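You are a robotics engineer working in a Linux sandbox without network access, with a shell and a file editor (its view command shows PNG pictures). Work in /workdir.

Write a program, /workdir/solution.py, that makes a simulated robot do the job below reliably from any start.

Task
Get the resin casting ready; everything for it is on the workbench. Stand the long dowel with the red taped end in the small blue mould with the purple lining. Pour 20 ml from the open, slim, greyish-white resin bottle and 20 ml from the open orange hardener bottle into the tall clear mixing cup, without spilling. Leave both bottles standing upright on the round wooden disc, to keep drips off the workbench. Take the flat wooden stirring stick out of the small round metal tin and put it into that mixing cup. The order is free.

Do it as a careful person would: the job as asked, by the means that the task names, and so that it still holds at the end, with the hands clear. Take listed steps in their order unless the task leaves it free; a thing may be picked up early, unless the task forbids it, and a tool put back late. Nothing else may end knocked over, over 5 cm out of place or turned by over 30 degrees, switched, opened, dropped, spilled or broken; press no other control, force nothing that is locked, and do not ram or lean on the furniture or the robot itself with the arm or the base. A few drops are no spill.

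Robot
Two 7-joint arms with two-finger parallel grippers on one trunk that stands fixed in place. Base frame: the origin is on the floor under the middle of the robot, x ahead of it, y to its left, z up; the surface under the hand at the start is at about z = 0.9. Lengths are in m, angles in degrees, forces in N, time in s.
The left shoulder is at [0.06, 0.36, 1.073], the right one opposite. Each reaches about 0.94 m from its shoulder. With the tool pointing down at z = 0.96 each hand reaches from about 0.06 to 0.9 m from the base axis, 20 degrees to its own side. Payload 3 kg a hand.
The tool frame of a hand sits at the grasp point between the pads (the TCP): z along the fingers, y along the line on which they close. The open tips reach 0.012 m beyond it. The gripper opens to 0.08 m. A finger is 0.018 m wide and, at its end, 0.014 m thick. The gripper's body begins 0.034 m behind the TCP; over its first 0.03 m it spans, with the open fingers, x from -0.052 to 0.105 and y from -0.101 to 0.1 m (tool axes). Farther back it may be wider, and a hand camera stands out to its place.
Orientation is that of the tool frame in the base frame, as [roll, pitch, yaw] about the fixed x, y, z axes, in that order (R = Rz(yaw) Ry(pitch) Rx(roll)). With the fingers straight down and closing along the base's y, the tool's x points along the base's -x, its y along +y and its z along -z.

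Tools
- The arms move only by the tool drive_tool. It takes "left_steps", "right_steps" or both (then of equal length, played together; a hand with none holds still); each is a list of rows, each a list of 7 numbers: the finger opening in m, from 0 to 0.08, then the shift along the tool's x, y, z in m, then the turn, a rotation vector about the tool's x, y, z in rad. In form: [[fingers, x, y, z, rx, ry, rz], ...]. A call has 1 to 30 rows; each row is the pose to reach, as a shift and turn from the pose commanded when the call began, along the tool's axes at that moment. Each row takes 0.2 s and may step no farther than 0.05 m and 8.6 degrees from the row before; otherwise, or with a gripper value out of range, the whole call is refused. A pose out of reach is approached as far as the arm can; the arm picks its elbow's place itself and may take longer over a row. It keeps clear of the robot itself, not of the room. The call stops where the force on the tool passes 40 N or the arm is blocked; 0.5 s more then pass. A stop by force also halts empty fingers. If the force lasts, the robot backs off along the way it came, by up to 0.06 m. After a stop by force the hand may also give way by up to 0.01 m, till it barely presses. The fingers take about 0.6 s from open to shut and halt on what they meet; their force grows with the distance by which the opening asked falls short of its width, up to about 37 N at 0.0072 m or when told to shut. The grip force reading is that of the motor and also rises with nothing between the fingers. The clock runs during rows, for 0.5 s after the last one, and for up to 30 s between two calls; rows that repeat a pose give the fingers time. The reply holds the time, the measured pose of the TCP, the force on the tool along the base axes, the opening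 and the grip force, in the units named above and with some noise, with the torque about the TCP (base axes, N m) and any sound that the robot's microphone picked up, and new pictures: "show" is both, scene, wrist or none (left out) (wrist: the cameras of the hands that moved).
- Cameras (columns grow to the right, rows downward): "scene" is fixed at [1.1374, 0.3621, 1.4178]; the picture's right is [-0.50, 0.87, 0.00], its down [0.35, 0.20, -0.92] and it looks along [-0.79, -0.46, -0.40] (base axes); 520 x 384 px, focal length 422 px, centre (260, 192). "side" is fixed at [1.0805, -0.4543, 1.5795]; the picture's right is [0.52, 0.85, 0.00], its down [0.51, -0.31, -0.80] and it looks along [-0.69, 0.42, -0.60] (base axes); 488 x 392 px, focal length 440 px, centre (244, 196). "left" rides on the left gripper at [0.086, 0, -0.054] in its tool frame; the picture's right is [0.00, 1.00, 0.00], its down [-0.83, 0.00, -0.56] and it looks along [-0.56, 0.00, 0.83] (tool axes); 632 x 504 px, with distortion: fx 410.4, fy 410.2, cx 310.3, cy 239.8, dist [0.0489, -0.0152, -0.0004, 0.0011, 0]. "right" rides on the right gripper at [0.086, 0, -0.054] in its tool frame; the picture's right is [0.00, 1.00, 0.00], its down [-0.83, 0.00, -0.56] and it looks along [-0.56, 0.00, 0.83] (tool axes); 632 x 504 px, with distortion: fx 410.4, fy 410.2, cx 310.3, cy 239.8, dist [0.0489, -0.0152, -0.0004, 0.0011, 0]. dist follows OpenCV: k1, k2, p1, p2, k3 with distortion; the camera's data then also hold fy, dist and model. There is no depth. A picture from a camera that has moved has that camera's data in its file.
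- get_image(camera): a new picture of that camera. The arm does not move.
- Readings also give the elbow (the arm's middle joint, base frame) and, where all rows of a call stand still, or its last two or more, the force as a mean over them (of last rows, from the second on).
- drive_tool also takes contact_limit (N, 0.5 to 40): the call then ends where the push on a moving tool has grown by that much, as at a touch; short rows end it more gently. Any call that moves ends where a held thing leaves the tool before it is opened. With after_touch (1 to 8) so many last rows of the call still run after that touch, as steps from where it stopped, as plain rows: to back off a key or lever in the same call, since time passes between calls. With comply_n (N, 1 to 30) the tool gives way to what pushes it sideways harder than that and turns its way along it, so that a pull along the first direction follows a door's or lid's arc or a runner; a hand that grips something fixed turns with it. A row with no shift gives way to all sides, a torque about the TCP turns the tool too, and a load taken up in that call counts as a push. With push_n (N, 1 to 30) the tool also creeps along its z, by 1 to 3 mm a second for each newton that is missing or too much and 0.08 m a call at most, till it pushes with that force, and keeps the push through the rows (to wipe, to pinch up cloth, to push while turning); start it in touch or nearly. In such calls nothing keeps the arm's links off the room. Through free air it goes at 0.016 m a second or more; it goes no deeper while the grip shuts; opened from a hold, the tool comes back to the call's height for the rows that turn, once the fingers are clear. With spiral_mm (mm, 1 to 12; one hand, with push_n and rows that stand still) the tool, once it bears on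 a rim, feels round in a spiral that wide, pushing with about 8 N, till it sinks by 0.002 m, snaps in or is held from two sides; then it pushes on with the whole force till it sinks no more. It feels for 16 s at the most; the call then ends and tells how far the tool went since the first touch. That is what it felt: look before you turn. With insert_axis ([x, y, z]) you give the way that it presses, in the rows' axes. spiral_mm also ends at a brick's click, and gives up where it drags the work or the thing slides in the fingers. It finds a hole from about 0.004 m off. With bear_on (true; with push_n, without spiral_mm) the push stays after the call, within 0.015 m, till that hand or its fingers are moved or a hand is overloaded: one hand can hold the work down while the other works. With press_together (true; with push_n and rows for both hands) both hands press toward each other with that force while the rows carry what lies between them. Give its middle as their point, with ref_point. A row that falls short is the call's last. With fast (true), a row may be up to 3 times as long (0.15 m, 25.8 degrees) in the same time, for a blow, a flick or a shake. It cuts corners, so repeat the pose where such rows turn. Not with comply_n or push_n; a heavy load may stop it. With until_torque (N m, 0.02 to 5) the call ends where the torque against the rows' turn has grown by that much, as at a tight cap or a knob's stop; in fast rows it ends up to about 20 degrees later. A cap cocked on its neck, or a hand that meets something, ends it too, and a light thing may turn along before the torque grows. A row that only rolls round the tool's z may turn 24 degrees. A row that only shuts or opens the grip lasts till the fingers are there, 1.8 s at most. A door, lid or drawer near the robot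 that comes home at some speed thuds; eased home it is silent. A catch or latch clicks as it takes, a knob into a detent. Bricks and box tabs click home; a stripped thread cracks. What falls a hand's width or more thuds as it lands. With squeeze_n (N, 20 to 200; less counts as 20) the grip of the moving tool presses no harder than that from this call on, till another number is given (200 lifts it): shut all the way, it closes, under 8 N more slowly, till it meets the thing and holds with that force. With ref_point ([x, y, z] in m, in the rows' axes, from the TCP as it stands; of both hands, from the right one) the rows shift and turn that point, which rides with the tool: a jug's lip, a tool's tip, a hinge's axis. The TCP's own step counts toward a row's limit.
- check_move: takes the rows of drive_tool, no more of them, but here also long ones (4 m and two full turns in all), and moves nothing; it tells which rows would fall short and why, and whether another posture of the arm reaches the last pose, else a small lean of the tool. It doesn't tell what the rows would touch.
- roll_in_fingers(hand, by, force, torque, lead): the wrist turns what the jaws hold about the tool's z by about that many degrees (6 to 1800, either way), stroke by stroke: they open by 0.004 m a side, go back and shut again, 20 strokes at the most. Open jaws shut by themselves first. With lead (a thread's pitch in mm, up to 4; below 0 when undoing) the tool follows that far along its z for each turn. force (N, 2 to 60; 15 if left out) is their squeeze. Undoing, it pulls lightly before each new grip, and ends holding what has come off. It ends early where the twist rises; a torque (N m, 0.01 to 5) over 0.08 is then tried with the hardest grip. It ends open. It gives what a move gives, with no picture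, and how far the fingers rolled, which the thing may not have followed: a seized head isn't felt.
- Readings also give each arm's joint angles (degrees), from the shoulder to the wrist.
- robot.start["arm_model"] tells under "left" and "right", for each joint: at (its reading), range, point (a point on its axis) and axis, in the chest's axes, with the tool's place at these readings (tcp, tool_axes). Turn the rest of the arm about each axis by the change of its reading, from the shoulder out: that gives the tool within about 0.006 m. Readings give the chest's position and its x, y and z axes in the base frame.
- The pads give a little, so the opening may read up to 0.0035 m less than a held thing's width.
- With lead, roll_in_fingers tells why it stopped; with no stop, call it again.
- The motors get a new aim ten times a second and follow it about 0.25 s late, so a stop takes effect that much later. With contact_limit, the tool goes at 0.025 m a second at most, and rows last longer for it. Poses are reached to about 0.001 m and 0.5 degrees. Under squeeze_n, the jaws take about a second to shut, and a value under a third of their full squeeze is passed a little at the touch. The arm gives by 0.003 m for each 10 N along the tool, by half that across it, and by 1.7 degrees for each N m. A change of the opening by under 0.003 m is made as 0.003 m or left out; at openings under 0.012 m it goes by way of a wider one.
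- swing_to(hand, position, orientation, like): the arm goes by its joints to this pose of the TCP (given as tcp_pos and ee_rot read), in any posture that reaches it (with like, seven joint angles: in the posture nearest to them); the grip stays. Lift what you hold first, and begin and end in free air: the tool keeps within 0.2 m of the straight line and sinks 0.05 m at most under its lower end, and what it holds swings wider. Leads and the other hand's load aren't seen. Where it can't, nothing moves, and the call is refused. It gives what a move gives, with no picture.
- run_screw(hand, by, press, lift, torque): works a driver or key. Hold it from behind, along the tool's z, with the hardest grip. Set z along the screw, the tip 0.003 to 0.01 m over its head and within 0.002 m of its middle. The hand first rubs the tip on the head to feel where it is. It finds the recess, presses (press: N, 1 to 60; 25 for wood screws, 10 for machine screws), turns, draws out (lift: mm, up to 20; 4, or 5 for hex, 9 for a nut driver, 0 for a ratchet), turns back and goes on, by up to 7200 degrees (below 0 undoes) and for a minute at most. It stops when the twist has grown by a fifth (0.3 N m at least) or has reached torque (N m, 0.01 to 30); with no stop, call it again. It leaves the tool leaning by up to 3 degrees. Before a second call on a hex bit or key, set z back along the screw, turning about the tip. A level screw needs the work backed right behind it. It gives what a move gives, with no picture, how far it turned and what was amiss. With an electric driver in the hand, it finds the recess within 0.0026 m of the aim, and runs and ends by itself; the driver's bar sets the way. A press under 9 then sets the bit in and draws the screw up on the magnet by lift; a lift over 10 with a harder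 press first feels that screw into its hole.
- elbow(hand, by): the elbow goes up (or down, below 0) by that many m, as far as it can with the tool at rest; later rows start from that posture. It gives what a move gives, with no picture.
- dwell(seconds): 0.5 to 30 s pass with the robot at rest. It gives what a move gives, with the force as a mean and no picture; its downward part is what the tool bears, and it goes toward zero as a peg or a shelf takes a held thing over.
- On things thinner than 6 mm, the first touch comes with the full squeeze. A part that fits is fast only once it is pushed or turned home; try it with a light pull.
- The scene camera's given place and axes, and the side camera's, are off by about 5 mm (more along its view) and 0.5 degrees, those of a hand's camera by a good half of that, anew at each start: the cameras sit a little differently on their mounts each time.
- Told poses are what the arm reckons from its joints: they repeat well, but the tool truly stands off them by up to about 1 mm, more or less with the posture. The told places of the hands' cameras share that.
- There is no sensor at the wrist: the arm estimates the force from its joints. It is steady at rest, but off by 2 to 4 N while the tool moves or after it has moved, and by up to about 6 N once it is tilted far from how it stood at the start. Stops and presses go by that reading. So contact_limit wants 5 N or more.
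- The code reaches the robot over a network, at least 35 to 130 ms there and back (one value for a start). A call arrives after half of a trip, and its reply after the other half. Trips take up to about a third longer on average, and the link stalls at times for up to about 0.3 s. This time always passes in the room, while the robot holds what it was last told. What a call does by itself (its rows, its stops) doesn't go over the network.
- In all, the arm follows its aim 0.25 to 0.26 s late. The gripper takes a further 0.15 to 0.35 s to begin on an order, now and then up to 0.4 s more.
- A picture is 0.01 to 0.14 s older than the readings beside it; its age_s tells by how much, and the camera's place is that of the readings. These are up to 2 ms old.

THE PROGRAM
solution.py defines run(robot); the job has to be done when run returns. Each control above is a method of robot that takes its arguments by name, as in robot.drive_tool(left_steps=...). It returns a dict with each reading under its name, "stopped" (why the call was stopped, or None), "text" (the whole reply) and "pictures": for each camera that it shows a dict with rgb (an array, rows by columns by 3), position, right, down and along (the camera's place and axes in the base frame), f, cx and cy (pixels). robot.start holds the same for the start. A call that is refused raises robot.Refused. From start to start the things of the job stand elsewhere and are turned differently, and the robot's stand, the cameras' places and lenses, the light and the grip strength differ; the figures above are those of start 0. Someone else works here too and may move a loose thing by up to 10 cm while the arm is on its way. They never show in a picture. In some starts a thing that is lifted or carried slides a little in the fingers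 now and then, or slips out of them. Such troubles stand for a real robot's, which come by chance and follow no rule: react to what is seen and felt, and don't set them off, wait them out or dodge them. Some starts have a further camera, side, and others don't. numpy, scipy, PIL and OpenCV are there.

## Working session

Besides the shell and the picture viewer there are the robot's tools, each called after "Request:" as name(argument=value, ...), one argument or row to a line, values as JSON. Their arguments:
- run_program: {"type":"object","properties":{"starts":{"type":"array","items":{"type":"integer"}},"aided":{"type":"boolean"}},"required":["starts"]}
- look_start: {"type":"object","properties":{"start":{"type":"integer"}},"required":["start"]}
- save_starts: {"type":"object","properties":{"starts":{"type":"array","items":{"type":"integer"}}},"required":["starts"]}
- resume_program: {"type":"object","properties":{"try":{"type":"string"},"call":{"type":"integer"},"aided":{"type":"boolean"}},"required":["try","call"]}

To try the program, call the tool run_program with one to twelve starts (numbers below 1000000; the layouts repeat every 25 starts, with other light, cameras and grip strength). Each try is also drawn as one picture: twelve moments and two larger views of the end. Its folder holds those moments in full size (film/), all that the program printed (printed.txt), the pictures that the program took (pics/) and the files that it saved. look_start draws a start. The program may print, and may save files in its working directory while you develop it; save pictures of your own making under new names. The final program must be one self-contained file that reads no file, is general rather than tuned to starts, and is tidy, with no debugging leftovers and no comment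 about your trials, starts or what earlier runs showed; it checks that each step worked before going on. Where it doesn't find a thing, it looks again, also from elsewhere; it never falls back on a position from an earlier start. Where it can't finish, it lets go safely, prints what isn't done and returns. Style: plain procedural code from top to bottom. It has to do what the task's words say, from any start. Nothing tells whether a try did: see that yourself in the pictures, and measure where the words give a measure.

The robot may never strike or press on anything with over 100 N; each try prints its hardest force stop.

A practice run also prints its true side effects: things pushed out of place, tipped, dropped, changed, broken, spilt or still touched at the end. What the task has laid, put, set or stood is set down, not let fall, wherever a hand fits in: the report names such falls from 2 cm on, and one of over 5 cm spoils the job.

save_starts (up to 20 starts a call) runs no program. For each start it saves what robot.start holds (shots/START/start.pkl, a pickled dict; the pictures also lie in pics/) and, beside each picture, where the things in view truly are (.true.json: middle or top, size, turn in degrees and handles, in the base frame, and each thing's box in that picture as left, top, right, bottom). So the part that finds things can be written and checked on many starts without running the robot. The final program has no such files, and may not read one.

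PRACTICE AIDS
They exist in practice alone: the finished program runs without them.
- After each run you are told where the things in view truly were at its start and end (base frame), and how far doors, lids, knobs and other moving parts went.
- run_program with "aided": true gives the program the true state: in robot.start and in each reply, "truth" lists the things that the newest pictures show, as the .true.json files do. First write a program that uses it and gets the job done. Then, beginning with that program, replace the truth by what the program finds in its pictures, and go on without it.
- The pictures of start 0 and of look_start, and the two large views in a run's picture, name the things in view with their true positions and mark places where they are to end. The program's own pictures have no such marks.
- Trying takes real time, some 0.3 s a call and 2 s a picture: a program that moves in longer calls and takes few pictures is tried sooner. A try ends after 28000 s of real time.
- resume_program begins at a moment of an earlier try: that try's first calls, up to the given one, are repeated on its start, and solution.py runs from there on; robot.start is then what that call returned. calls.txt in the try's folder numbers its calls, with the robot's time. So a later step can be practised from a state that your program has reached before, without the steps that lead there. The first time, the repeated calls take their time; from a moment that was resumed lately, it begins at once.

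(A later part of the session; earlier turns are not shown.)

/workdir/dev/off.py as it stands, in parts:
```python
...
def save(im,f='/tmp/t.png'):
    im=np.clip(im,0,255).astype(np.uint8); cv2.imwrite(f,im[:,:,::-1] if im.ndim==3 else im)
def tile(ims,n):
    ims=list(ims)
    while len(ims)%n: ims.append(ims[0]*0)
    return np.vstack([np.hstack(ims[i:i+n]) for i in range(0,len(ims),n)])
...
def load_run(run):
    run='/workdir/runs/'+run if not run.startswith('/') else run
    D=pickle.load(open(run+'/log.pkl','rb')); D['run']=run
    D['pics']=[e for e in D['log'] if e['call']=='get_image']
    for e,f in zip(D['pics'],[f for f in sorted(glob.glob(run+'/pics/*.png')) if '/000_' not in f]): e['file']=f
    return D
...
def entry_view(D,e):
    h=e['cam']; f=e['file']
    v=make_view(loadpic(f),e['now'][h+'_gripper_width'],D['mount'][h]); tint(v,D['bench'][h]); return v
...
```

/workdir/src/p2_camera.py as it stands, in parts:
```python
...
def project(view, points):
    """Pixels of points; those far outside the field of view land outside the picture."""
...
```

```bash
cd /workdir; head -c 9000 runs/010_start2/dev.txt
```

```text
[4 7s] TRUTH paint stand [0.414, 0.736, 0.924] -> [0.409, 0.586, 0.925] tilt 0 tag survey
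[4 7s] TRUTH paint stand [0.409, 0.586, 0.925] -> [0.377, 0.67, 0.924] tilt 0 tag survey
[4 7s] TRUTH paint stand [0.377, 0.67, 0.924] -> [0.259, 0.638, 0.925] tilt 0 tag survey
[4 7s] TRUTH paint stand [0.259, 0.638, 0.925] -> [0.414, 0.736, 0.924] tilt 1 tag survey
[10 13s] TRUTH measuring cup [0.574, 0.014, 0.916] -> [0.568, 0.082, 0.916] tilt 0 tag survey
[10 13s] TRUTH measuring cup [0.568, 0.082, 0.916] -> [0.574, 0.014, 0.916] tilt 0 tag survey
[12 16s] TRUTH measuring cup [0.574, 0.014, 0.916] -> [0.568, 0.082, 0.916] tilt 0 tag survey
[12 16s] TRUTH measuring cup [0.568, 0.082, 0.916] -> [0.574, 0.014, 0.916] tilt 0 tag survey
[14 19s] TRUTH measuring cup [0.574, 0.014, 0.916] -> [0.568, 0.082, 0.916] tilt 0 tag survey
[14 19s] TRUTH measuring cup [0.568, 0.082, 0.916] -> [0.574, 0.014, 0.916] tilt 0 tag survey
[18 24s] TRUTH paint stand [0.377, 0.67, 0.924] -> [0.409, 0.586, 0.925] tilt 0 tag survey
[18 24s] TRUTH paint stand [0.409, 0.586, 0.925] -> [0.377, 0.67, 0.924] tilt 0 tag survey
[19 27s] calib 946 557 0.00078 [ 1.1 -0.4 -0.8 -4.1 -5.8 -0.4]
[21 31s] TRUTH paint stand [0.259, 0.638, 0.925] -> [0.409, 0.586, 0.925] tilt 0 tag survey
[21 31s] TRUTH paint stand [0.409, 0.586, 0.925] -> [0.377, 0.67, 0.924] tilt 0 tag survey
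[21 31s] TRUTH paint stand [0.377, 0.67, 0.924] -> [0.259, 0.638, 0.925] tilt 0 tag survey
[23 33s] TRUTH paint stand [0.259, 0.638, 0.925] -> [0.409, 0.586, 0.925] tilt 0 tag survey
[23 33s] TRUTH paint stand [0.409, 0.586, 0.925] -> [0.377, 0.67, 0.924] tilt 0 tag survey
[23 33s] TRUTH paint stand [0.377, 0.67, 0.924] -> [0.259, 0.638, 0.925] tilt 0 tag survey
[25 35s] TRUTH paint stand [0.377, 0.67, 0.924] -> [0.409, 0.586, 0.925] tilt 0 tag survey
[25 35s] TRUTH paint stand [0.409, 0.586, 0.925] -> [0.377, 0.67, 0.924] tilt 0 tag survey
[27 38s] TRUTH measuring cup [0.568, 0.082, 0.916] -> [0.574, 0.014, 0.916] tilt 0 tag survey
[27 38s] TRUTH measuring cup [0.574, 0.014, 0.916] -> [0.568, 0.082, 0.916] tilt 0 tag survey
[29 41s] TRUTH measuring cup [0.568, 0.082, 0.916] -> [0.574, 0.014, 0.916] tilt 0 tag survey
[29 41s] TRUTH measuring cup [0.574, 0.014, 0.916] -> [0.568, 0.082, 0.916] tilt 0 tag survey
[31 43s] TRUTH bottle cap [0.7, -0.42, 0.908] -> [0.7, -0.35, 0.908] tilt 0 tag survey
[31 43s] TRUTH bottle cap [0.7, -0.35, 0.908] -> [0.7, -0.42, 0.908] tilt 0 tag survey
[31 43s] TRUTH paint stand [0.259, 0.638, 0.925] -> [0.409, 0.586, 0.925] tilt 0 tag survey
[31 43s] TRUTH paint stand [0.409, 0.586, 0.925] -> [0.377, 0.67, 0.924] tilt 0 tag survey
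[31 43s] TRUTH paint stand [0.377, 0.67, 0.924] -> [0.259, 0.638, 0.925] tilt 0 tag survey
[33 45s] TRUTH bottle cap [0.7, -0.35, 0.908] -> [0.7, -0.42, 0.908] tilt 0 tag survey
[33 45s] TRUTH bottle cap [0.7, -0.42, 0.908] -> [0.7, -0.35, 0.908] tilt 0 tag survey
[33 45s] TRUTH paint stand [0.377, 0.67, 0.924] -> [0.409, 0.586, 0.925] tilt 0 tag survey
[33 45s] TRUTH paint stand [0.409, 0.586, 0.925] -> [0.377, 0.67, 0.924] tilt 0 tag survey
[35 48s] TRUTH paint stand [0.259, 0.638, 0.925] -> [0.409, 0.586, 0.925] tilt 0 tag survey
[35 48s] TRUTH bottle cap [0.7, -0.35, 0.908] -> [0.7, -0.42, 0.908] tilt 0 tag survey
[35 48s] TRUTH bottle cap [0.7, -0.42, 0.908] -> [0.7, -0.35, 0.908] tilt 0 tag survey
[35 48s] TRUTH paint stand [0.409, 0.586, 0.925] -> [0.377, 0.67, 0.924] tilt 0 tag survey
[35 48s] TRUTH paint stand [0.377, 0.67, 0.924] -> [0.259, 0.638, 0.925] tilt 0 tag survey
[36 51s] calib 1307 875 0.00058 [ 3.3 -2.3 -0.6 -5.6  2.4  5.5]
[36 51s] locate cup [ 0.5895 -0.1315  0.9   ] 1.17 [-0.5  0.5]
[36 51s] stick in cup 0.43
[36 51s] locate disc [ 0.4585 -0.4425  0.9   ] 0.8 [-0.5  0.5]
[36 51s] on disc resin 0.03 0.135
[36 51s] locate resin [ 0.39   -0.2013  0.9   ] 0.86 [ 0.  -1.3]
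[36 51s] choose take the resin 36 [(0.77, 165), (0.77, 165)]
[39 66s] TRUTH bottle cap [0.7, -0.42, 0.908] -> [0.7, -0.35, 0.908] tilt 0 tag resin near
[39 66s] TRUTH measuring cup [0.568, 0.082, 0.916] -> [0.574, 0.014, 0.916] tilt 0 tag resin near
[39 66s] TRUTH bottle cap [0.7, -0.35, 0.908] -> [0.7, -0.42, 0.908] tilt 0 tag resin near
[39 66s] TRUTH measuring cup [0.574, 0.014, 0.916] -> [0.568, 0.082, 0.916] tilt 0 tag resin near
[39 66s] near resin 0.86 [2.  0.7 0. ] [ 2.  -0.7]
[41 68s] TRUTH measuring cup [0.568, 0.082, 0.916] -> [0.574, 0.014, 0.916] tilt 0 tag resin near
[41 68s] TRUTH bottle cap [0.7, -0.42, 0.908] -> [0.7, -0.35, 0.908] tilt 0 tag resin near
[41 68s] TRUTH measuring cup [0.574, 0.014, 0.916] -> [0.568, 0.082, 0.916] tilt 0 tag resin near
[41 68s] TRUTH bottle cap [0.7, -0.35, 0.908] -> [0.7, -0.42, 0.908] tilt 0 tag resin near
[41 68s] near resin 0.92 [-2.  2.  0.] [-2.   0.7]
[44 71s] TRUTH measuring cup [0.568, 0.082, 0.916] -> [0.574, 0.014, 0.916] tilt 0 tag resin shut
[44 71s] TRUTH measuring cup [0.574, 0.014, 0.916] -> [0.568, 0.082, 0.916] tilt 0 tag resin shut
[44 71s] TRUTH bottle cap [0.7, -0.42, 0.908] -> [0.7, -0.35, 0.908] tilt 0 tag resin shut
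[44 71s] TRUTH bottle cap [0.7, -0.35, 0.908] -> [0.7, -0.42, 0.908] tilt 0 tag resin shut
[46 75s] choose pour the resin 56 [(0.34, [90, 0]), (0.33, [120, -20])]
[48 79s] TRUTH measuring cup [0.568, 0.082, 0.916] -> [0.574, 0.014, 0.916] tilt 0 tag resin level
[48 79s] TRUTH bottle cap [0.7, -0.42, 0.908] -> [0.7, -0.35, 0.908] tilt 0 tag resin level
[48 79s] TRUTH measuring cup [0.574, 0.014, 0.916] -> [0.568, 0.082, 0.916] tilt 0 tag resin level
[48 79s] TRUTH bottle cap [0.7, -0.35, 0.908] -> [0.7, -0.42, 0.908] tilt 0 tag resin level
[48 79s] hold None error [ 0.4 -0.  -0.2]
[48 79s] cup 1.24 [0. 0.]
[48 79s] level 52.2 score 0.85 rival 0.07
[50 89s] dip 86.2 86.2 None
[53 94s] TRUTH measuring cup [0.568, 0.082, 0.916] -> [0.574, 0.014, 0.916] tilt 0 tag resin level
[53 94s] TRUTH bottle cap [0.7, -0.42, 0.908] -> [0.7, -0.35, 0.908] tilt 0 tag resin level
[53 94s] TRUTH measuring cup [0.574, 0.014, 0.916] -> [0.568, 0.082, 0.916] tilt 0 tag resin level
[53 94s] TRUTH bottle cap [0.7, -0.35, 0.908] -> [0.7, -0.42, 0.908] tilt 0 tag resin level
[53 94s] hold None error [ 0.8 -0.1 -0.7]
[53 94s] cup 1.13 [0. 0.]
[53 94s] level 46.4 score 0.79 rival 0.25
[55 104s] dip 88.5 88.3 None
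[58 109s] TRUTH measuring cup [0.568, 0.082, 0.916] -> [0.574, 0.014, 0.916] tilt 0 tag resin level
[58 109s] TRUTH bottle cap [0.7, -0.42, 0.908] -> [0.7, -0.35, 0.908] tilt 0 tag resin level
[58 109s] TRUTH measuring cup [0.574, 0.014, 0.916] -> [0.568, 0.082, 0.916] tilt 0 tag resin level
[58 109s] TRUTH bottle cap [0.7, -0.35, 0.908] -> [0.7, -0.42, 0.908] tilt 0 tag resin level
[58 109s] hold None error [ 1.2  0.1 -0.5]
[58 109s] cup 1.15 [0. 0.]
[58 109s] level 39.8 score 0.73 rival 0.27
[60 119s] dip 89.5 89.3 None
[63 124s] TRUTH measuring cup [0.568, 0.082, 0.916] -> [0.574, 0.014, 0.916] tilt 0 tag resin level
[63 124s] TRUTH bottle cap [0.7, -0.42, 0.908] -> [0.7, -0.35, 0.908] tilt 0 tag resin level
[63 124s] TRUTH measuring cup [0.574, 0.014, 0.916] -> [0.568, 0.082, 0.916] tilt 0 tag resin level
[63 124s] TRUTH bottle cap [0.7, -0.35, 0.908] -> [0.7, -0.42, 0.908] tilt 0 tag resin level
[63 124s] hold None error [ 1.4  0.3 -0.6]
[63 124s] cup 1.1 [0. 0.]
[63 124s] level 36.2 score 0.74 rival 0.27
[64 126s] choose stand the resin on the disc 13 [(0.77, [120, 0]), (0.74, [135, 0])]
[66 130s] TRUTH bottle cap [0.7, -0.35, 0.908] -> [0.7, -0.42, 0.908] tilt 0 tag resin over disc
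[66 130s] TRUTH bottle cap [0.7, -0.42, 0.908] -> [0.7, -0.35, 0.908] tilt 0 tag resin over disc
[66 130s] TRUTH paint stand [0.377, 0.67, 0.924] -> [0.409, 0.586, 0.925] tilt 0 tag resin over disc
[66 130s] TRUTH paint stand [0.409, 0.586, 0.925] -> [0.377, 0.67, 0.924] tilt 0 tag resin over disc
[66 130s] hold None error [ 0.7  0.3 -1.1]
[66 130s] disc 0.8 [-0.5  0.5]
[67 136s] touch right True [ 0.435  -0.4017  1.0077] short 0.0087
[68 137s] touch right True [ 0.435  -0.4017  1.0076] short 0.0086
[77 151s] TRUTH paint stand [0.414, 0.736, 0.924] -> [0.409, 0.586, 0.925] tilt 0 tag survey
[77 151s] TRUTH paint stand [0.409, 0.586, 0.925] -> [0.377, 0.67, 0.924] tilt 0 tag survey
[77 151s] TRUTH paint stand [0.377, 0.67, 0.924] -> [0.259, 0.638, 0.925] tilt 0 tag survey
[77 151s] TRUTH paint stand [0.259, 0.638, 0.925] -> [0.414, 0.736, 0.924] tilt 1 tag survey
[83 158s] TRUTH measuring cup [0.574, 0.014, 0.916] -> [0.568, 0.082, 0.916] tilt 0 tag survey
[83 158s] TRUTH measuring cup [0.568, 0.082, 0.916] -> [0.574, 0.014, 0.916] tilt 0 tag survey
[85 160s] TRUTH measuring cup [0.574, 0.014, 0.916] -> [0.568, 0.082, 0.916] tilt 0 tag survey
[85 160s] TRUTH measuring cup [0.568, 0.082, 0.916] -> [0.574, 0.014, 0.916] tilt 0 tag survey
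[87 162s] TRUTH measuring cup [0.574, 0.014, 0.916] -> [0.568, 0.082, 0.916] tilt 0 tag survey
[87 162s] TRUTH measuring cup [0.568, 0.082, 0.916] -> [0.574, 0.014, 0.916] tilt 0 tag survey
[91 168s] TRUTH paint stand [0.377, 0.67, 0.924] -> [0.409, 0.586, 0.925] tilt 0 tag survey
[91 
```

View /workdir/runs/010_start2/film.png

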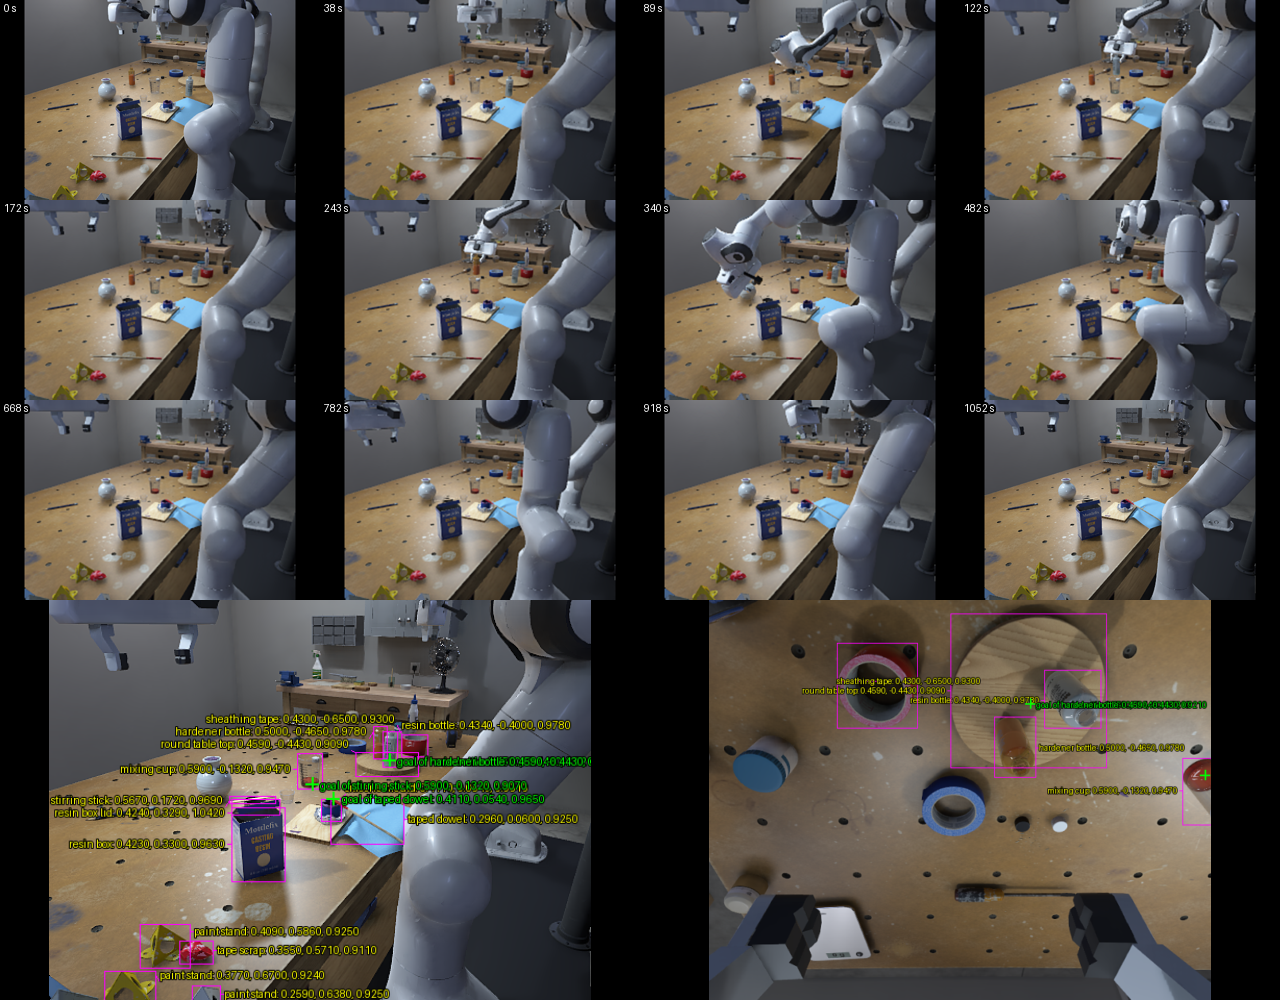

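```bash
cd /workdir; cat > dev/log.sh <<'E'
#!/bin/bash
# usage: log.sh run [from-call] [n lines]
grep -v -E 'TRUTH (paint|measuring|bottle cap)' /workdir/runs/$1/dev.txt | awk -v f=${2:-0} '{n=substr($1,2)+0} n>=f' | grep -v -E "${SKIP:-^$}" | head -${3:-80} | cut -c1-${W:-170}
E
chmod +x dev/log.sh; SKIP='\] (hold None|cup |locate (cup|disc))' dev/log.sh 010_start2 70 95
```

```text
[109 192s] on disc resin 0.65 0.05
[109 192s] stick in cup 0.47
[109 192s] on disc hardener 0.02 0.119
[109 192s] locate hardener [ 0.8103 -0.186   0.9   ] 0.83 [-0.7 -0. ]
[109 192s] choose take the hardener 30 [(0.91, 30), (0.87, 30)]
[112 201s] near hardener 0.92 [1.  0.7 0. ] [0.3 0.7]
[114 203s] near hardener 0.96 [1.  0.7 0. ] [0.3 0.7]
[119 210s] choose pour the hardener 56 [(0.34, [90, 0]), (0.33, [90, 25])]
[121 215s] level 68.4 score 1.28 rival 0.26
[123 225s] dip 81.2 81.2 None
[126 230s] level 65.2 score 1.23 rival 0.25
[128 240s] dip 84.4 84.0 None
[131 245s] level 55.8 score 1.11 rival 0.38
[133 254s] dip 85.1 85.2 None
[136 259s] level 51.8 score 1.0 rival 0.29
[137 261s] choose stand the hardener on the disc 27 [(0.79, [105, 225]), (0.65, [105, 180])]
[139 267s] disc 0.61 [0.5 0. ]
[140 273s] touch right True [ 0.5013 -0.4682  1.0067] short 0.0077
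[141 274s] touch right True [ 0.5013 -0.4682  1.0066] short 0.0076
[182 328s] on disc resin 0.63 0.05
[182 328s] on disc hardener 0.69 0.047
[182 328s] stick in cup 0.58
[182 328s] locate tin [0.56 0.17 0.9 ] 0.5 [0. 0.]
[182 328s] stick 0.68 [ 0.  -0.1  4. ] elev 55/63 az 85/85.0
[182 328s] choose take the stick 4 [(0.65, 0), (0.61, 0)]
[185 340s] near tin 0.61 [0. 1. 0.] [0. 1.]
[190 349s] choose put the stick into the cup 26 [(0.27, [180, 15, 90]), (0.27, [180, 15, 270])]
[191 349s] Setback in putting the stirring stick into the mixing cup: it found no way there; nothing moved
[192 352s] SOUND heard: thud
[228 398s] on disc resin 0.59 0.048
[228 398s] on disc hardener 0.73 0.047
[228 398s] stick in cup 0.57
[228 398s] on disc resin 0.59 0.048
[228 398s] locate resin [ 0.3803 -0.1643  0.9   ] 0.06 [-53.7 235.7]
[228 398s] locate resin [0.382  0.0417 0.9   ] 0.53 [-52.  441.7]
[228 398s] Setback in pouring 20 ml of resin and standing its bottle on the disc: the resin is not to be found
[264 452s] on disc resin 0.73 0.049
[264 452s] on disc hardener 0.68 0.046
[264 452s] stick in cup 0.58
[264 452s] locate tin [0.561 0.171 0.9  ] 0.36 [1. 0.]
[264 452s] stick 0.65 [19.  -2.7 10.7] elev 52/0 az -121/-125.0
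[264 452s] choose take the stick 9 [(0.83, 180), (0.83, 180)]
[267 460s] near tin 0.53 [-2.  0.  0.] [-1.  0.]
[272 469s] choose put the stick into the cup 26 [(0.27, [180, 15, 270]), (0.27, [180, 15, 90])]
[275 477s] choose look at the cup 44 [(0.93, [90, 65]), (0.93, [90, 65])]
[280 485s] watch cup [ 0.59  -0.131  0.9  ] 0.9 [0. 1.]
[280 485s] rod stick score 0.69 slid 0.019 error [-303.5  -28.8  -98.4] elev 75/0 az 180/-128.0 [-303.5   -2.2  -97.5] elev 86/0 az -180/-128.0
[281 487s] choose put the stick into the cup 19 [(0.27, [180, 15, 270]), (0.27, [180, 15, 270])]
[284 495s] choose look at the cup 57 [(0.93, [90, 65]), (0.93, [90, 65])]
[289 503s] watch cup [ 0.5905 -0.1315  0.9   ] 0.97 [0.5 0.5]
[289 503s] rod stick score 0.65 slid 0.0307 error [-250.9 -172.6  -59.9] elev 75/0 az 150/-128.0 [-250.9 -133.9 -104.2] elev 86/0 az -30/-128.0
[290 505s] choose put the stick into the cup 36 [(0.26, [30, 15, 45]), (0.26, [30, 15, 45])]
[293 513s] choose look at the cup 52 [(0.93, [90, 65]), (0.93, [90, 65])]
[298 522s] watch cup [ 0.59  -0.131  0.9  ] 0.99 [0. 1.]
[298 522s] rod stick score 0.71 slid 0.0059 error [-288.9  -99.4  -70.2] elev 75/0 az 30/-128.0 [-288.9 -104.9  -65.9] elev 76/0 az 33/-128.0
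[300 528s] touch left False [ 0.5951 -0.1216  1.0171] short 0.0007
[340 582s] on disc resin 0.71 0.049
[340 582s] on disc hardener 0.69 0.045
[340 582s] stick in cup 0.58
[340 582s] locate mould [0.397 0.054 0.9  ] 0.74 [0. 0.]
[340 582s] dowel 0.39 [-0.5  0.7  1. ] elev 0/0 az 27/-153.0
[340 582s] choose take the dowel 2 [(0.16, ('left', (np.float64(0.08000000000000002), -15, 180))), (0.16, ('left', (np.float64(0.08000000000000002), -15, 180)))]
[345 600s] touch left False [0.3072 0.4344 0.9134] short 0.0015
[348 603s] gap 0.0054
[350 608s] choose put the dowel into the mould 63 [(0.58, -180), (0.58, -180)]
[353 617s] choose look at the mould 56 [(0.92, [120, 65]), (0.91, [120, 65])]
[358 626s] watch mould [0.397 0.054 0.9  ] 0.74 [0. 0.]
[358 626s] rod dowel score 0.48 slid 0.0005 error [-0.4 -0.   0.1] elev 74/72 az -180/-1.0 [-4. -0.  0.] elev 75/72 az -180/-1.0
[360 636s] touch left True [0.3901 0.0545 1.0005] short 0.0056
[361 638s] touch left True [0.39   0.0544 0.999 ] short 0.0041
[362 639s] touch left False [0.3915 0.0543 0.9965] short 0.0016
[362 639s] choose look at the mould 56 [(0.92, [120, 65]), (0.91, [120, 65])]
[367 647s] watch mould [0.433 0.022 0.9  ] 0.11 [ 22. -31.]
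[367 647s] choose look at the mould 32 [(0.74, [90, 80]), (0.73, [90, 65])]
[372 656s] watch mould [0.412 0.052 0.9  ] 0.64 [ 1. -2.]
[372 656s] in {'centre': [0.365, 0.054, 1.026], 'yaw': -2.0, 'tilt': 64, 'foot_top_z': [0.917, 1.135]} {'centre': [0.411, 0.054, 0.931], 'yaw': 93.0, 'tilt': 0, 'foot_top
[413 710s] on disc resin 0.72 0.049
[413 710s] on disc hardener 0.68 0.047
[413 710s] stick in cup 0.58
[413 710s] locate mould [0.411 0.054 0.9  ] 0.63 [0. 0.]
[413 710s] locate mould [0.411 0.054 0.9  ] 0.63 [0. 0.]
[413 710s] dowel in mould 0.05 [-106.8  -21.4  -89.4] elev 79/17 az 164/-4.0
[413 710s] Setback in standing the dowel in the mould: the dowel is not to be found
[449 761s] on disc resin 0.63 0.05
[449 761s] on disc hardener 0.69 0.044
[449 761s] stick in cup 0.56
[449 761s] locate mould [0.411 0.054 0.9  ] 0.6 [0. 0.]
[449 761s] dowel in mould -0.05 [  63.2   54.9 -189.7] elev 40/17 az -27/-4.0
[449 761s] Setback in standing the dowel in the mould: the dowel is not to be found
[485 810s] on disc resin 0.59 0.049
[485 810s] on disc hardener 0.76 0.047
[485 810s] stick in cup 0.58
[485 810s] locate mould [0.41  0.054 0.9  ] 0.62 [-1.  0.]
[485 810s] dowel in mould 0.03 [-98.6 -42.8 -85.7] elev 76/17 az 152/-4.0
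[485 810s] on disc resin 0.59 0.049
```

```bash
cd /workdir; cat > /tmp/a.py <<'E'
exec(open('/workdir/dev/off.py').read())
D=load_run('010_start2')
def crop(e,p,r=0.06,n=400):
    v=entry_view(D,e); c=project(v,np.array(p)); w=r*410/np.linalg.norm(v['eye']-p)
    M=np.array([[n/2/w,0,n/2-c[0]*n/2/w],[0,n/2/w,n/2-c[1]*n/2/w]]); return cv2.warpAffine(v['rgb'],M,(n,n),flags=cv2.INTER_CUBIC)[::-1,::-1]*1.3
P=lambda t:[e for e in D['pics'] if e['tag']==t]
m=[0.4,0.054,0.95]; t=[0.56,0.17,0.97]
ims=[crop(P('stick near')[0],t),crop(P('stick shut')[0],t),crop(P('stick near')[1],t),crop(P('dowel over')[1],m),crop(P('dowel in')[-1],m),crop(P('survey')[2],m,0.04)]
save(tile(ims,3))
print([o for e in D['log'] for o in e['truth'] if 'spare' in o['name']][:2])
print(sorted({o['name'] for e in D['log'] for o in e['truth']}))
E
python3 /tmp/a.py
```

```text
[]
['bead pot', 'bottle cap', 'crumpled cling film', 'hardener bottle', 'masking tape', 'measuring cup', 'mixing cup', 'paint stand', 'paper towel', 'plywood offcut', 'pot lid', 'putty plug', 'putty scrap', 'resin bottle', 'resin box', 'resin box lid', 'round table top', 'screwdriver', 'sheathing tape', 'silicone mould', 'stick tin', 'stirring stick', 'tape scrap', 'taped dowel', 'vase', 'wood splint']
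```

View /tmp/t.png

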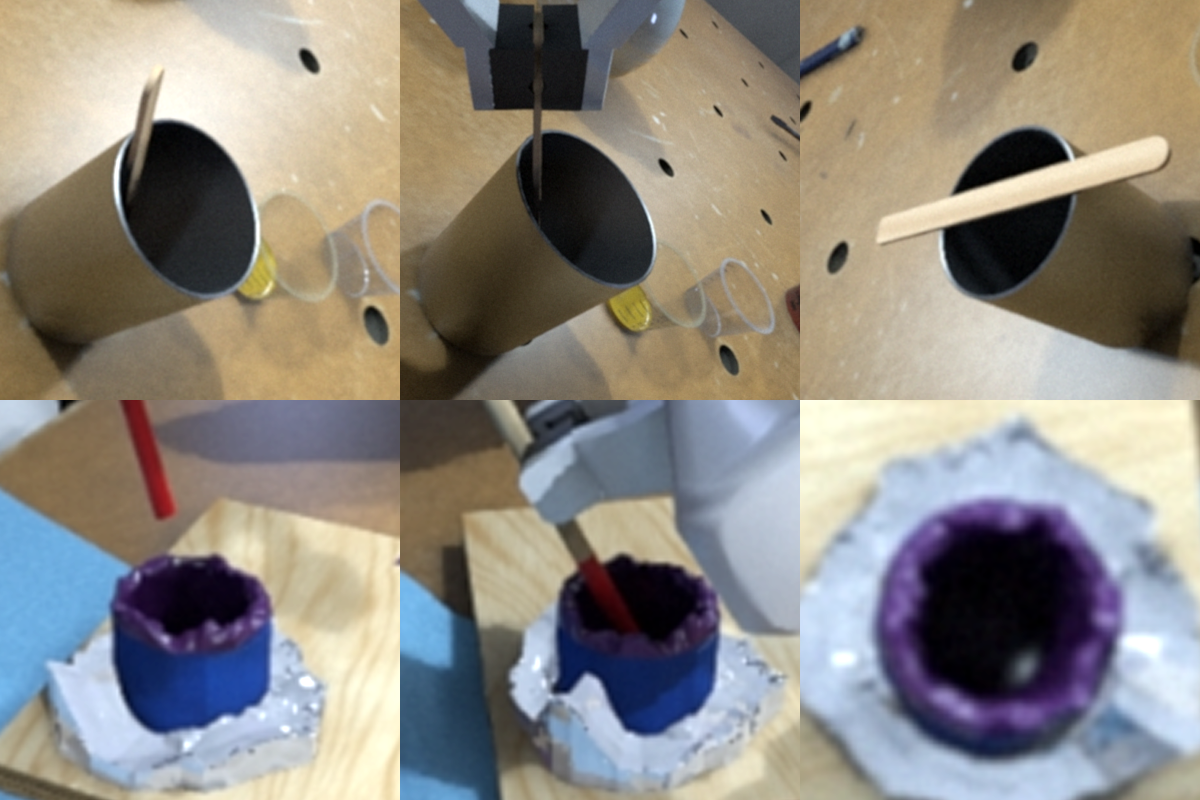

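```bash
cd /workdir; ls; wc -l src/* dev/*
```

```text
crops.py
dev
lay.py
mont.py
pics
runs
shots
solution.py
src
start0
  126 src/p1_base.py
  140 src/p2_camera.py
  293 src/p3_find.py
  134 src/p4_plan.py
  207 src/p5_move.py
  335 src/p6_pour.py
  250 src/p7_rods.py
   57 src/p8_job.py
   75 dev/base.py
    6 dev/build.sh
    2 dev/cache_007_start3left.pkl
    1 dev/cache_007_start3right.pkl
    0 dev/cache_008_start11left.pkl
    0 dev/cache_008_start1left.pkl
    0 dev/cache_008_start1right.pkl
    0 dev/cache_008_start4left.pkl
    0 dev/cache_008_start4right.pkl
    0 dev/cache_008_start5left.pkl
    0 dev/cache_008_start5right.pkl
    0 dev/cache_008_start6left.pkl
    0 dev/cache_008_start6right.pkl
    0 dev/cache_008_start9left.pkl
   15 dev/e1.py
   23 dev/e2.py
   35 dev/e3.py
   17 dev/e4.py
    9 dev/e5.py
   54 dev/hooks.py
    3 dev/log.sh
   47 dev/off.py
    8 dev/tile.py
   11 dev/vis.py
   41 dev/x1.py
 1889 total
```

```bash
cd /workdir; cat src/p1*.py src/p2*.py
```

```text
"""Get the resin casting ready.

Both hand cameras survey the workbench before each step, to find the things and to see what is done.
The right arm pours from each bottle, reading the amount off the level in the bottle, and stands it on the disc.
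Then the stirring stick goes into the mixing cup and the dowel into the mould, with the free hand looking on.
Lengths are in m, angles in degrees and volumes in ml, unless a name or a comment says otherwise.
"""
from collections import Counter
from types import SimpleNamespace

import cv2
import numpy as np
from scipy import ndimage
from scipy.optimize import least_squares
from scipy.spatial import cKDTree
from scipy.spatial.transform import Rotation

BENCH = 0.9
WORK_AREA = (0.15, 0.95, -0.7, 0.7)
CELL = 0.005
HOVER, SURVEY_HEIGHT = 1.2, 1.28
CAMERA = np.array([0.086, 0.0, -0.054])
UP = np.array([0.0, 0.0, 1.0])
NOTHING = np.zeros((0, 3))
HANDS = ('left', 'right')

# Sizes of the things. An outline lists (radius, height) of a round thing from its foot to its top.
BOTTLE = np.array([(0.019, 0.0), (0.021, 0.003), (0.021, 0.096), (0.0115, 0.105), (0.0115, 0.1195)])
CUP_RADIUS, CUP_HEIGHT = 0.0375, 0.0945
DISC_RADIUS, DISC_HEIGHT = 0.11, 0.018
TIN_RADIUS, TIN_HEIGHT = 0.027, 0.068
MOULD_RADIUS, MOULD_TOP = 0.024, 0.05
DOWEL_LENGTH, DOWEL_RADIUS, TAPE_LENGTH = 0.24, 0.0035, 0.05
STICK_LENGTH, STICK_WIDTH = 0.114, 0.01

# The least score at which a thing counts as found.
SURE = {'cup': 0.6, 'disc': 0.45, 'tin': 0.35, 'mould': 0.25, 'resin': 0.6, 'hardener': 0.55,
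       'stick': 0.4, 'dowel': 0.3}

# Where the left hand takes its survey pictures, as (x, y, azimuth, pitch); the right hand mirrors it.
SURVEY = [(0.42, 0.52, 0, 110), (0.42, 0.32, 0, 110), (0.40, 0.10, 0, 110), (0.52, 0.05, 70, 90),
          (0.58, 0.05, 0, 100), (0.62, 0.25, 0, 95), (0.60, 0.45, 0, 100), (0.50, 0.45, -90, 90)]


# ---------------------------------------------------------------- geometry

def unit(v):
    v = np.asarray(v, float)
    return v / np.linalg.norm(v, axis=-1, keepdims=True)


def turn(axis, degrees):
    return cv2.Rodrigues(unit(axis) * np.radians(degrees))[0]


def rotvec(matrix):
    return Rotation.from_matrix(matrix).as_rotvec()


def heading(azimuth):
    return np.array([np.cos(np.radians(azimuth)), np.sin(np.radians(azimuth)), 0.0])


def bearing(v):
    return np.degrees(np.arctan2(v[1], v[0]))


def at_height(xy, z):
    return np.array([xy[0], xy[1], z])


def aim(azimuth, pitch):
    """Tool axes with the fingers along azimuth, pitch below the level; under 90 the camera is underneath."""
    return turn(UP, azimuth) @ turn([0, 1, 0], pitch - 90) @ np.diag([-1.0, 1.0, -1.0])


def frame(position, axes):
    """A pose as a 4 x 4 matrix."""
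    pose = np.eye(4)
    pose[:3, :3], pose[:3, 3] = axes, position
    return pose


def shifted(pose, by):
    return frame(pose[:3, 3] + by, pose[:3, :3])


def raised(pose, z):
    return frame(at_height(pose[:3, 3], z), pose[:3, :3])


def carried(pose, points):
    """Points given in a pose's own axes, in the axes in which that pose is given."""
    return np.asarray(points) @ pose[:3, :3].T + pose[:3, 3]


def gap(a, b):
    """The distance and the angle between two poses."""
    return np.linalg.norm(a[:3, 3] - b[:3, 3]), np.degrees(np.linalg.norm(rotvec(a[:3, :3].T @ b[:3, :3])))


def in_steps(path, length, angle):
    """The poses that lead from a path's first pose through the others, in steps of at most this length and angle."""
    poses = []
    for a, b in zip(path, path[1:]):
        count = max(1, int(np.ceil(max(np.divide(gap(a, b), (length, angle))) - 1e-6)))
        shift, spin = b[:3, 3] - a[:3, 3], rotvec(a[:3, :3].T @ b[:3, :3])
        poses += [frame(a[:3, 3] + k * shift, a[:3, :3] @ cv2.Rodrigues(k * spin)[0]) for k in np.arange(1, count + 1) / count]
    return poses


def apart(a, b):
    """The distance between places as seen from above."""
    return np.linalg.norm((a - b)[..., :2], axis=-1)


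def variants(middle, spans, counts):
    """All combinations of values that lie evenly within spans of the middle ones, as rows."""
    values = [np.linspace(m - s, m + s, n) for m, s, n in zip(middle, spans, counts)]
    return np.stack(np.meshgrid(*values), -1).reshape(-1, len(values))


def circle(centre, radius, count=72):
    a = np.linspace(0, 2 * np.pi, count, endpoint=False)
    return np.asarray(centre) + radius * np.stack([np.cos(a), np.sin(a), 0 * a], -1)


# ---------------------------------------------------------------- pictures

def make_view(picture, opening, mount):
    """A hand camera's picture with its log colours and a mask that leaves out the fingers."""
    rows, cols = np.indices(picture['rgb'].shape[:2])
    f, cx, cy = picture['f'], picture['cx'], picture['cy']
    fingers = (rows > cy + 0.24 * f) & (np.abs(cols - cx) > f * (5 * opening - 0.08))
    view = {'rgb': picture['rgb'], 'free': (~fingers).astype(np.float32),
            'log': np.log(cv2.GaussianBlur(picture['rgb'].astype(np.float32), (0, 0), 0.7) + 6),
            'K': np.array([[f, 0, cx], [0, picture.get('fy', f), cy], [0, 0, 1]]),
            'dist': np.array(picture.get('dist', np.zeros(5)), float),
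            'told': (np.array(picture['position']), np.stack([picture[k] for k in ('right', 'down', 'along')], -1))}
    view['eye'], view['axes'] = mounted(view, mount)
    return view


def mounted(view, mount):
    """The camera's place and axes, with the shift and turn by which it sits off its told place."""
    eye, axes = view['told']
    return eye + axes @ mount[:3], axes @ cv2.Rodrigues(mount[3:])[0]


def project(view, points):
    """Pixels of points; those far outside the field of view land outside the picture."""
    p = (np.asarray(points) - view['eye']) @ view['axes']
    z = np.maximum(p[..., 2], 1e-4)
    x, y = np.clip(p[..., 0] / z, -1.3, 1.3), np.clip(p[..., 1] / z, -1.3, 1.3)
    k1, k2, p1, p2, k3 = view['dist']
    r = x * x + y * y
    g = 1 + r * (k1 + r * (k2 + r * k3))
    K = view['K']
    return np.stack([K[0, 2] + K[0, 0] * (x * g + 2 * p1 * x * y + p2 * (r + 2 * x * x)),
                     K[1, 2] + K[1, 1] * (y * g + p1 * (r + 2 * y * y) + 2 * p2 * x * y)], -1).astype(np.float32)


def hide(view, points):
    """Leave the part of a view that a thing with these points covers out of its mask."""
    cv2.fillConvexPoly(view['free'], cv2.convexHull(project(view, points).astype(np.int32)), 0)


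def rays(view, pixels):
    """Directions, in the camera's axes, in which it sees these pixels."""
    xy = cv2.undistortPoints(np.asarray(pixels, float).reshape(-1, 1, 2), view['K'], view['dist'])[:, 0]
    return np.c_[xy, np.ones(len(xy))]


def on_plane(eye, directions, z):
    return eye + directions * ((z - eye[..., 2]) / directions[:, 2])[:, None]


def sample(image, pixels):
    """The image's values at an array of pixels of any shape; 0 outside the picture."""
    flat = pixels.reshape(-1, pixels.shape[-2], 2)
    values = cv2.remap(image, flat[..., 0], flat[..., 1], cv2.INTER_LINEAR)
    return values.reshape(pixels.shape[:-1] + image.shape[2:])


def level_grid(area, step, z):
    """Points of a level plane over area = (x from, x to, y from, y to); rows go along x."""
    x, y = np.meshgrid(np.arange(area[0], area[1], step), np.arange(area[2], area[3], step), indexing='ij')
    return np.stack([x, y, np.full_like(x, z)], -1).astype(np.float32)


def around(xy, reach):
    return xy[0] - reach, xy[0] + reach, xy[1] - reach, xy[1] + reach


def bench_marks(view):
    """Stains and holes of the bench top: their places, descriptors and viewing rays."""
    grid = level_grid(WORK_AREA, 0.001, BENCH)
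    pixels = project(view, grid)
    seen = cv2.erode((sample(view['free'], pixels) > 0.99).astype(np.uint8), np.ones((21, 21)))
    grey = view['log'].mean(-1)
    detail = sample(grey - cv2.GaussianBlur(grey, (0, 0), 12), pixels)
    points, descriptors = cv2.SIFT_create(600, contrastThreshold=0.03).detectAndCompute(
        np.clip(128 + 300 * detail, 0, 255).astype(np.uint8), seen)
    if len(points) < 2:
        return None
    places = np.array([(WORK_AREA[0] + 0.001 * k.pt[1], WORK_AREA[2] + 0.001 * k.pt[0], BENCH) for k in points])
    return places, descriptors, rays(view, project(view, places))


def calibrate(views):
    """Find how a hand camera sits on its mount, so that all its views agree about the bench top."""
    marks = [bench_marks(view) for view in views]
    pairs = []
    for i, a in enumerate(marks):
        for j, b in enumerate(marks[:i]):
            if a is not None and b is not None:
                near = np.linalg.norm(a[0][:, None] - b[0][None], axis=-1) < 0.025
                pairs += [(i, j, a[2][m[0].queryIdx], b[2][m[0].trainIdx])
                          for m in cv2.BFMatcher().knnMatch(a[1], b[1], 1, mask=near.astype(np.uint8))
                          if m and m[0].distance < 200]
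    if len(pairs) < 60:
        return np.zeros(6)
    first, second, rays_first, rays_second = (np.array(column) for column in zip(*pairs))
    spread = np.repeat([0.003, 0.005], 3)

    def misfit(x):
        eyes, axes = (np.array(column) for column in zip(*[mounted(view, x) for view in views]))
        a = on_plane(eyes[first], np.einsum('nij,nj->ni', axes[first], rays_first), BENCH)
        b = on_plane(eyes[second], np.einsum('nij,nj->ni', axes[second], rays_second), BENCH)
        return np.r_[(a - b)[:, :2].ravel(), 0.0005 * x / spread]

    x = np.zeros(6)
    for scale in (0.003, 0.0007):
        x = least_squares(misfit, x, loss='cauchy', f_scale=scale, x_scale=spread).x
    #DEV
    r = np.linalg.norm(misfit(x)[:-6].reshape(-1, 2), axis=1); note(None, 'calib', len(r), (r < 0.001).sum(), np.median(r).round(5), (x * 1000).round(1))
    #END
    return x


def bench_colour(views):
    """The bench top's median log colour in these views of one camera."""
    grid = level_grid((0.28, 0.9, -0.5, 0.5), 0.01, BENCH)
    values = []
    for view in views:
        pixels = project(view, grid)
        values.append(sample(view['log'], pixels)[sample(view['free'], pixels) > 0.99])
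    return np.median(np.vstack(values), 0)


def tint(view, bench):
    """Add brightness, red over green and green over blue, all reckoned from the bench top's."""
    colour = view['log'] - bench
    view['light'] = colour.mean(-1)
    view['red'] = colour[..., 0] - colour[..., 1]
    view['yellow'] = colour[..., 1] - colour[..., 2]


def above(value, low, high):
    """Rises from 0 at low to 1 at high."""
    return np.clip((value - low) / (high - low), 0, 1)


def blur(image, sigma):
    return cv2.GaussianBlur(image, (0, 0), sigma)
```

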